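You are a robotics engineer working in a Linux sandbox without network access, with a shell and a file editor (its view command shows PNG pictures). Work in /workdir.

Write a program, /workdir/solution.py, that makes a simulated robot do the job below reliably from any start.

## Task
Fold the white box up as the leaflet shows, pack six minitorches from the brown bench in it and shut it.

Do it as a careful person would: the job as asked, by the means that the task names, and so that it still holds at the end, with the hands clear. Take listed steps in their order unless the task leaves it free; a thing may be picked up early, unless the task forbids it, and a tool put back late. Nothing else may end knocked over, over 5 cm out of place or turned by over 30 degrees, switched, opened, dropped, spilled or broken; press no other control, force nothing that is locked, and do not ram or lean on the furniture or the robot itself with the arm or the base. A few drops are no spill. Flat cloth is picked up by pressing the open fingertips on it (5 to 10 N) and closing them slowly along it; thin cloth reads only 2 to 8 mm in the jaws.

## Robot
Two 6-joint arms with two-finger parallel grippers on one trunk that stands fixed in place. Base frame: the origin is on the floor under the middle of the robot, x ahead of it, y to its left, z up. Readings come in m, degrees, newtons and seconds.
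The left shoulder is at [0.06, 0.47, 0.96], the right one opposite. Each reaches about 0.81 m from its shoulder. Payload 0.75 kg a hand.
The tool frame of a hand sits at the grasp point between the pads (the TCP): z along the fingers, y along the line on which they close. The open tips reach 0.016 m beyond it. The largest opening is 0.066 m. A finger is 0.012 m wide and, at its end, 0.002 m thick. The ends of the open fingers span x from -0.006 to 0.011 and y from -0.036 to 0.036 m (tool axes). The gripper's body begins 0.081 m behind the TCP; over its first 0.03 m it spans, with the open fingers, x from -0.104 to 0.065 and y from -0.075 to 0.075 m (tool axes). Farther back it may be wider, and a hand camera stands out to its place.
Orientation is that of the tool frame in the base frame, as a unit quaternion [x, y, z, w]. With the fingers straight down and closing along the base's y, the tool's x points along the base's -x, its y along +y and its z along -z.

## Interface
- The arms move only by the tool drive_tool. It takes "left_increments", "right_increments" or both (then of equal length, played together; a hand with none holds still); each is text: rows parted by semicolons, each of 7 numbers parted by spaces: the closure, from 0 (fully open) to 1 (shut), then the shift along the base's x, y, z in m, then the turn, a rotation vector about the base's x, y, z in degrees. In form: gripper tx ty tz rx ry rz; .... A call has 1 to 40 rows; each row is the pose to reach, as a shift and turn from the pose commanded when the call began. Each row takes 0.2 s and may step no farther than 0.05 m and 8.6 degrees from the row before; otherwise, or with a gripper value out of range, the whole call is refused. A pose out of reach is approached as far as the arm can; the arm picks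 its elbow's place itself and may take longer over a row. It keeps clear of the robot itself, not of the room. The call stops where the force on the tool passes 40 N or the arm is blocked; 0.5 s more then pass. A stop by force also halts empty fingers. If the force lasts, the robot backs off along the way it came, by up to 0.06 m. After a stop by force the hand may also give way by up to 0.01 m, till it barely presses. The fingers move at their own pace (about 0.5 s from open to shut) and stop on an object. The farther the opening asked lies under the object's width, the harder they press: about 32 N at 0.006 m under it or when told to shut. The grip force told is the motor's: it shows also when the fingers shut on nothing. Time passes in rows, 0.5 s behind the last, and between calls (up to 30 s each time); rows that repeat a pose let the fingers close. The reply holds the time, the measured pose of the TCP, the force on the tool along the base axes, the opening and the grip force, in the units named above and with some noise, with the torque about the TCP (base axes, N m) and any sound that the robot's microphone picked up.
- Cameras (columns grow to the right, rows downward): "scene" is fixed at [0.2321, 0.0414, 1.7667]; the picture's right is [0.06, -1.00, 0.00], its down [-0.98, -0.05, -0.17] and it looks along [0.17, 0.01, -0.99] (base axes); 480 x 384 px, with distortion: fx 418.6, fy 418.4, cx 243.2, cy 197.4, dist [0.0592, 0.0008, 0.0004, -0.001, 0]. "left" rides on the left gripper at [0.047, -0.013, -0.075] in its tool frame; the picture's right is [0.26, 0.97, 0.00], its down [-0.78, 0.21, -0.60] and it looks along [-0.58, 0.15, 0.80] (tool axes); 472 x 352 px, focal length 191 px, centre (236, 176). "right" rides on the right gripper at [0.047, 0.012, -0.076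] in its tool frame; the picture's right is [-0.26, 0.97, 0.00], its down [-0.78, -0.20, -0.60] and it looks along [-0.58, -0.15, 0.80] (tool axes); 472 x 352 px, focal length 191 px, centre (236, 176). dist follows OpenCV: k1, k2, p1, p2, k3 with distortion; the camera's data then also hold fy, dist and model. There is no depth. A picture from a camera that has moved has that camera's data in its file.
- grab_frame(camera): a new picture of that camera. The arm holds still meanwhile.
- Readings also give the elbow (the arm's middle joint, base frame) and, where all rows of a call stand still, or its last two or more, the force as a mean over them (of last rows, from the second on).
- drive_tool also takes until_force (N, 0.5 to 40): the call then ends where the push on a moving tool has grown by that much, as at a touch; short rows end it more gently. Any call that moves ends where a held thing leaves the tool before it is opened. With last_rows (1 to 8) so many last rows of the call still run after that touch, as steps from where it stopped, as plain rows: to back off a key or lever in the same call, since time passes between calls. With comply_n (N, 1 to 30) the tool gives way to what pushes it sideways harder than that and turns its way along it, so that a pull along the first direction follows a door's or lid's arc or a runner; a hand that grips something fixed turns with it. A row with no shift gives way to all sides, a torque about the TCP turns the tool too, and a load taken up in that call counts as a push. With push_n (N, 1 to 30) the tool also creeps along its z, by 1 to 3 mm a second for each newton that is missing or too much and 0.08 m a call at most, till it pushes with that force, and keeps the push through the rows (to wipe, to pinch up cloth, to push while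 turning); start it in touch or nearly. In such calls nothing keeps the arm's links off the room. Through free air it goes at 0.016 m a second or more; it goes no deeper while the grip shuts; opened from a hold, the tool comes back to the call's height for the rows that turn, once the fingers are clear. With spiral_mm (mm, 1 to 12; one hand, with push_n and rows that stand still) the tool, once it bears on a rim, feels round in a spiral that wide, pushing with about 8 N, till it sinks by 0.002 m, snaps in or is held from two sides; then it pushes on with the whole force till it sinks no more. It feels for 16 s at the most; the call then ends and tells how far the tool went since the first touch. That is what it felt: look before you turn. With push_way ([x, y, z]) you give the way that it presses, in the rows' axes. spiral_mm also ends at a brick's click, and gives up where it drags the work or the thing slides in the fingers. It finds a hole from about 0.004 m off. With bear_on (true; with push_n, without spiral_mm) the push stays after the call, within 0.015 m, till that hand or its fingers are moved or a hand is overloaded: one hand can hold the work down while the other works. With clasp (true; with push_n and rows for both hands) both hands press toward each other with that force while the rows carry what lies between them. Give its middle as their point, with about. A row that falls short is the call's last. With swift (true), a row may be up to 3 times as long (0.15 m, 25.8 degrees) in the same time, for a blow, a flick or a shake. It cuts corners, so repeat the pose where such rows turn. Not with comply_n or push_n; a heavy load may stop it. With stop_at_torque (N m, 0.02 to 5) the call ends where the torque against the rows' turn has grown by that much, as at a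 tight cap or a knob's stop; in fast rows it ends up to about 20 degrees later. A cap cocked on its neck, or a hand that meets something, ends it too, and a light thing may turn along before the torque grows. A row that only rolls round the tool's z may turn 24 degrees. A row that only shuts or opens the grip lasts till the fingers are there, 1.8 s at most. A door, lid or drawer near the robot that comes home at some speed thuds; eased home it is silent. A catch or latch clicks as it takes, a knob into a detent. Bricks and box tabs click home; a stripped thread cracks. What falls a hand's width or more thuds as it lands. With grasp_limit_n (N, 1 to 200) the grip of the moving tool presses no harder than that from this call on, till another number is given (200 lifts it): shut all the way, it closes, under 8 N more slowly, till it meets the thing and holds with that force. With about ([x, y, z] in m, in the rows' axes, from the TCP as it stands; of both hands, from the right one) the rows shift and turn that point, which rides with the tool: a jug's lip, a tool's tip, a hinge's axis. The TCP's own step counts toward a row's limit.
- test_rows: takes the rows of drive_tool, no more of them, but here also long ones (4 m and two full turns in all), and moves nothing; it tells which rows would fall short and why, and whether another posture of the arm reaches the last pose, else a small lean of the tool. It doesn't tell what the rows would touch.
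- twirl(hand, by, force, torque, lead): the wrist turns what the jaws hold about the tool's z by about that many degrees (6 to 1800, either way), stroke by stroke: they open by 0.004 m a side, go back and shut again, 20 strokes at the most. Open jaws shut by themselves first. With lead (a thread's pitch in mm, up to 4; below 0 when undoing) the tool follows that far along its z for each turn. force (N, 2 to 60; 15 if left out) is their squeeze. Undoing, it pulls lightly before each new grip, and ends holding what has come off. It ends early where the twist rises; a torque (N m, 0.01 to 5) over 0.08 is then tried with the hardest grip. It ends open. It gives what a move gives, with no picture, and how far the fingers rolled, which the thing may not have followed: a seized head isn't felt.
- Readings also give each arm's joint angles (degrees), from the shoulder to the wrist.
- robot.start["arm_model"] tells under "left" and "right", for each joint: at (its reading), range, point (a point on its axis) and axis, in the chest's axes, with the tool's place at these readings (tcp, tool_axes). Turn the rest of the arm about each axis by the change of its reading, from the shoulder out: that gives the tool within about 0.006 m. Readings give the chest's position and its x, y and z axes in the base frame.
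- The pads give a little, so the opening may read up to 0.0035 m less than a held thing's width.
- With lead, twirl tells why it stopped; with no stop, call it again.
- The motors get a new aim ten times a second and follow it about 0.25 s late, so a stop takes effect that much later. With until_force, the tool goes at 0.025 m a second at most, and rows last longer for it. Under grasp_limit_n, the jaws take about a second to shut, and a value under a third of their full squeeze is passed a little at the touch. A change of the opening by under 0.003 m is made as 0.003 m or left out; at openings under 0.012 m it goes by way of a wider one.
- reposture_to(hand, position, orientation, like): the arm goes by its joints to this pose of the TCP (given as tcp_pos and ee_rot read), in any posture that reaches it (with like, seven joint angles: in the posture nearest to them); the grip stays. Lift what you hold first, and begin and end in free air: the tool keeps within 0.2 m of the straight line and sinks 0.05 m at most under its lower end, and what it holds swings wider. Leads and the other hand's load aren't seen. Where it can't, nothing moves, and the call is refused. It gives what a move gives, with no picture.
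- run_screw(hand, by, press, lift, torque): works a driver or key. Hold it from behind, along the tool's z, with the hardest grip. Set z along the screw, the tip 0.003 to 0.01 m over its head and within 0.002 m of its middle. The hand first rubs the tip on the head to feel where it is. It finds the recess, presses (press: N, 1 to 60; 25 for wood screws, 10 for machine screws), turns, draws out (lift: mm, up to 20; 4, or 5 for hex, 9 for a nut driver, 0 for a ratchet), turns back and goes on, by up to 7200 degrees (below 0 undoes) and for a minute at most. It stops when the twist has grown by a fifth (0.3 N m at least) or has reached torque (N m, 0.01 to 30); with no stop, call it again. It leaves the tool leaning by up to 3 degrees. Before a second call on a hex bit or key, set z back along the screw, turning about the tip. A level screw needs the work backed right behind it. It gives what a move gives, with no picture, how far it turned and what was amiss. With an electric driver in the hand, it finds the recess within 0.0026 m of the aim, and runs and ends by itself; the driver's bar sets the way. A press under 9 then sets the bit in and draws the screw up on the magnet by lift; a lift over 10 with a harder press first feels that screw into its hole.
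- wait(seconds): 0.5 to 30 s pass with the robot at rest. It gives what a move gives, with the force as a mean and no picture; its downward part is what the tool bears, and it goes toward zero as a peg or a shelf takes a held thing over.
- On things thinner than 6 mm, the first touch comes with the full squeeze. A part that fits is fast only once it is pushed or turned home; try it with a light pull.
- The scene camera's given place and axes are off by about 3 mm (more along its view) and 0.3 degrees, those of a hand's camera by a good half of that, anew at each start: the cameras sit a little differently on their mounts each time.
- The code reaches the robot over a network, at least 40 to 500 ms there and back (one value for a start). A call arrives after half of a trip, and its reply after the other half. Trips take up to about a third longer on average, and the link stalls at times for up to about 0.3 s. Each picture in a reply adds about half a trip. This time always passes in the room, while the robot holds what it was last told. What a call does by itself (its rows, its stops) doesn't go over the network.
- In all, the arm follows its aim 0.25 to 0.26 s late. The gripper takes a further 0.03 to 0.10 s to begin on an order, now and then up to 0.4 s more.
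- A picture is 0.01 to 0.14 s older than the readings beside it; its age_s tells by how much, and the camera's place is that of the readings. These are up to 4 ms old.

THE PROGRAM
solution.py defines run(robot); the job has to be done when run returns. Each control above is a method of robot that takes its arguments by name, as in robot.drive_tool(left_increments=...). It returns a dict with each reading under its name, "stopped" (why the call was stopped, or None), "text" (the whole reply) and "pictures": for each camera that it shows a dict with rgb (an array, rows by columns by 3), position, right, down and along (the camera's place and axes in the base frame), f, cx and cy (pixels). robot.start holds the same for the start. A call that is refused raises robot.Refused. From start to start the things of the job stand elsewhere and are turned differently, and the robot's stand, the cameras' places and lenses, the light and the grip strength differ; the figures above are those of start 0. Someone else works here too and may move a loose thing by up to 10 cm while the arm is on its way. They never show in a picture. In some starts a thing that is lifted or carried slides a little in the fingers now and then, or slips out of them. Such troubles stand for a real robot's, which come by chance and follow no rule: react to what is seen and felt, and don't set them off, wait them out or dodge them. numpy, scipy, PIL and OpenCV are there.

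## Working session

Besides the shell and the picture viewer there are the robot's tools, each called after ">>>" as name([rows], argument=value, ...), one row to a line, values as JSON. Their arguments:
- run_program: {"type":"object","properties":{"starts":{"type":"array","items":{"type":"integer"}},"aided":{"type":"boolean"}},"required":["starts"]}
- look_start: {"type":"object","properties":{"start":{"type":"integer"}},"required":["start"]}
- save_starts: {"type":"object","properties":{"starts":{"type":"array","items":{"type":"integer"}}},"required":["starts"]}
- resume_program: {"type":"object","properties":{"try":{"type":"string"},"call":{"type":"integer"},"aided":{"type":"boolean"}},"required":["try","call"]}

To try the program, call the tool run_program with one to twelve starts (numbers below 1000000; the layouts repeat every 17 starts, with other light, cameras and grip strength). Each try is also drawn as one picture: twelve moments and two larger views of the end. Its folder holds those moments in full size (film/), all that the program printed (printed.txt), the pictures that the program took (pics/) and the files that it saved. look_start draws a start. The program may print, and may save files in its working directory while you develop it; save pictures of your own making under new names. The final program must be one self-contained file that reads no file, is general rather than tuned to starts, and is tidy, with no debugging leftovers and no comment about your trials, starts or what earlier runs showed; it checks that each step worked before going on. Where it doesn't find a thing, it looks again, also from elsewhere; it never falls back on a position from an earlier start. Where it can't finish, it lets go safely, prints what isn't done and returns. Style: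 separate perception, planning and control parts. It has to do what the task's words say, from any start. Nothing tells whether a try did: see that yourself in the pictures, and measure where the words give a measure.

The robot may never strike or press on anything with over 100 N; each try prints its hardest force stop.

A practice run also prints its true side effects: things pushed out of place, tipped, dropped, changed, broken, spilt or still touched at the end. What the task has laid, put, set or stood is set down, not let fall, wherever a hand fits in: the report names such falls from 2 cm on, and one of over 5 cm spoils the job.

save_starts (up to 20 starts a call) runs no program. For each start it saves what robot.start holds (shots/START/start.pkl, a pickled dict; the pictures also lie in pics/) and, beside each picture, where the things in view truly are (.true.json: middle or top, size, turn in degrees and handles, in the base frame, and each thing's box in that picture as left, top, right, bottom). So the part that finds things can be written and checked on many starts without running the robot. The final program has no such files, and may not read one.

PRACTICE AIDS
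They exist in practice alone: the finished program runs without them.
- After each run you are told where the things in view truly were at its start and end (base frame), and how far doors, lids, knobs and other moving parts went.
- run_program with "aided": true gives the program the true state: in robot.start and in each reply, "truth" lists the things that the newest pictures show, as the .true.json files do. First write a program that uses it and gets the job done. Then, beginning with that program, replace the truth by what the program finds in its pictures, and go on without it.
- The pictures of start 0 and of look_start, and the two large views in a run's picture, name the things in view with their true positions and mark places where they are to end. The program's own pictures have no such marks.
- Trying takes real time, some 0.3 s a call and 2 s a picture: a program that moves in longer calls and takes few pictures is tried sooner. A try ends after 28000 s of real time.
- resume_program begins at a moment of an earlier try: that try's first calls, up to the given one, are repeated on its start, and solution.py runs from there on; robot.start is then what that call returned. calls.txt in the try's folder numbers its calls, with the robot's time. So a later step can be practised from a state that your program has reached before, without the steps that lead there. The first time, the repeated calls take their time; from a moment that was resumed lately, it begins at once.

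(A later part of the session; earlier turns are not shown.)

View /workdir/v/a.png

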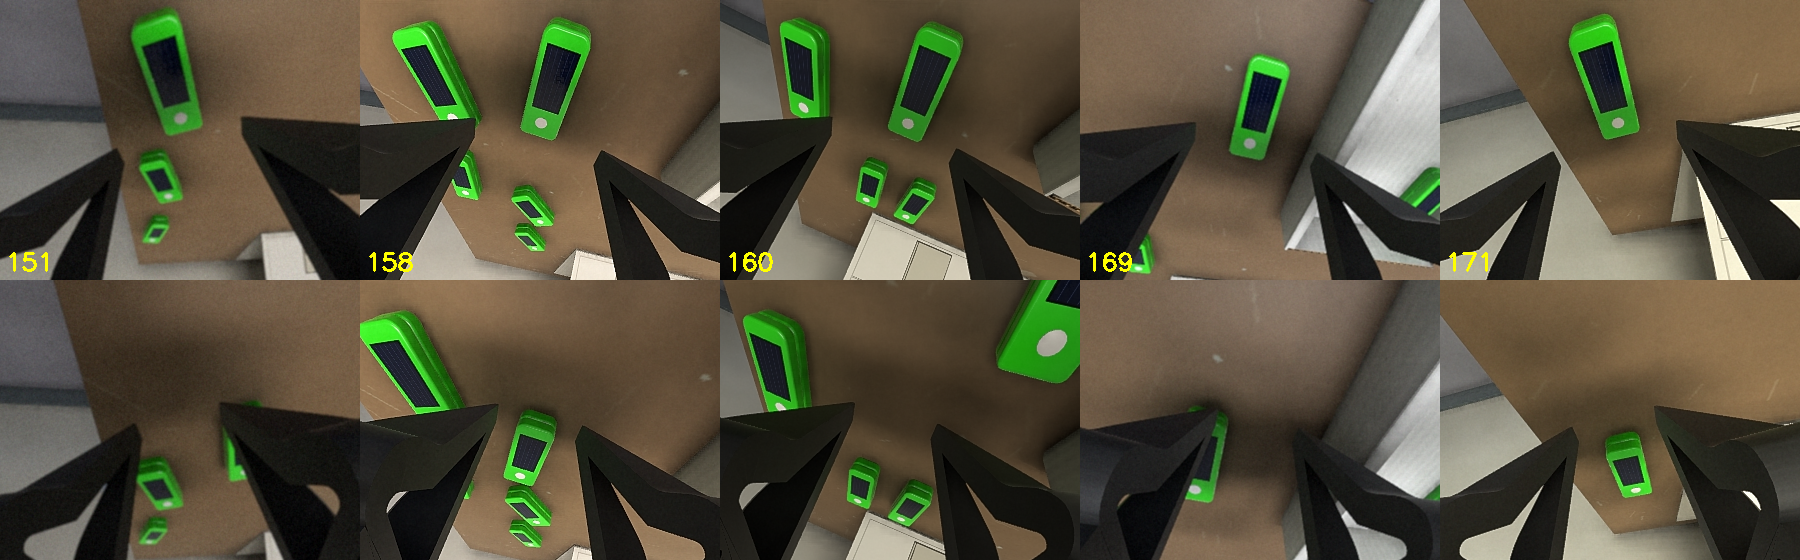

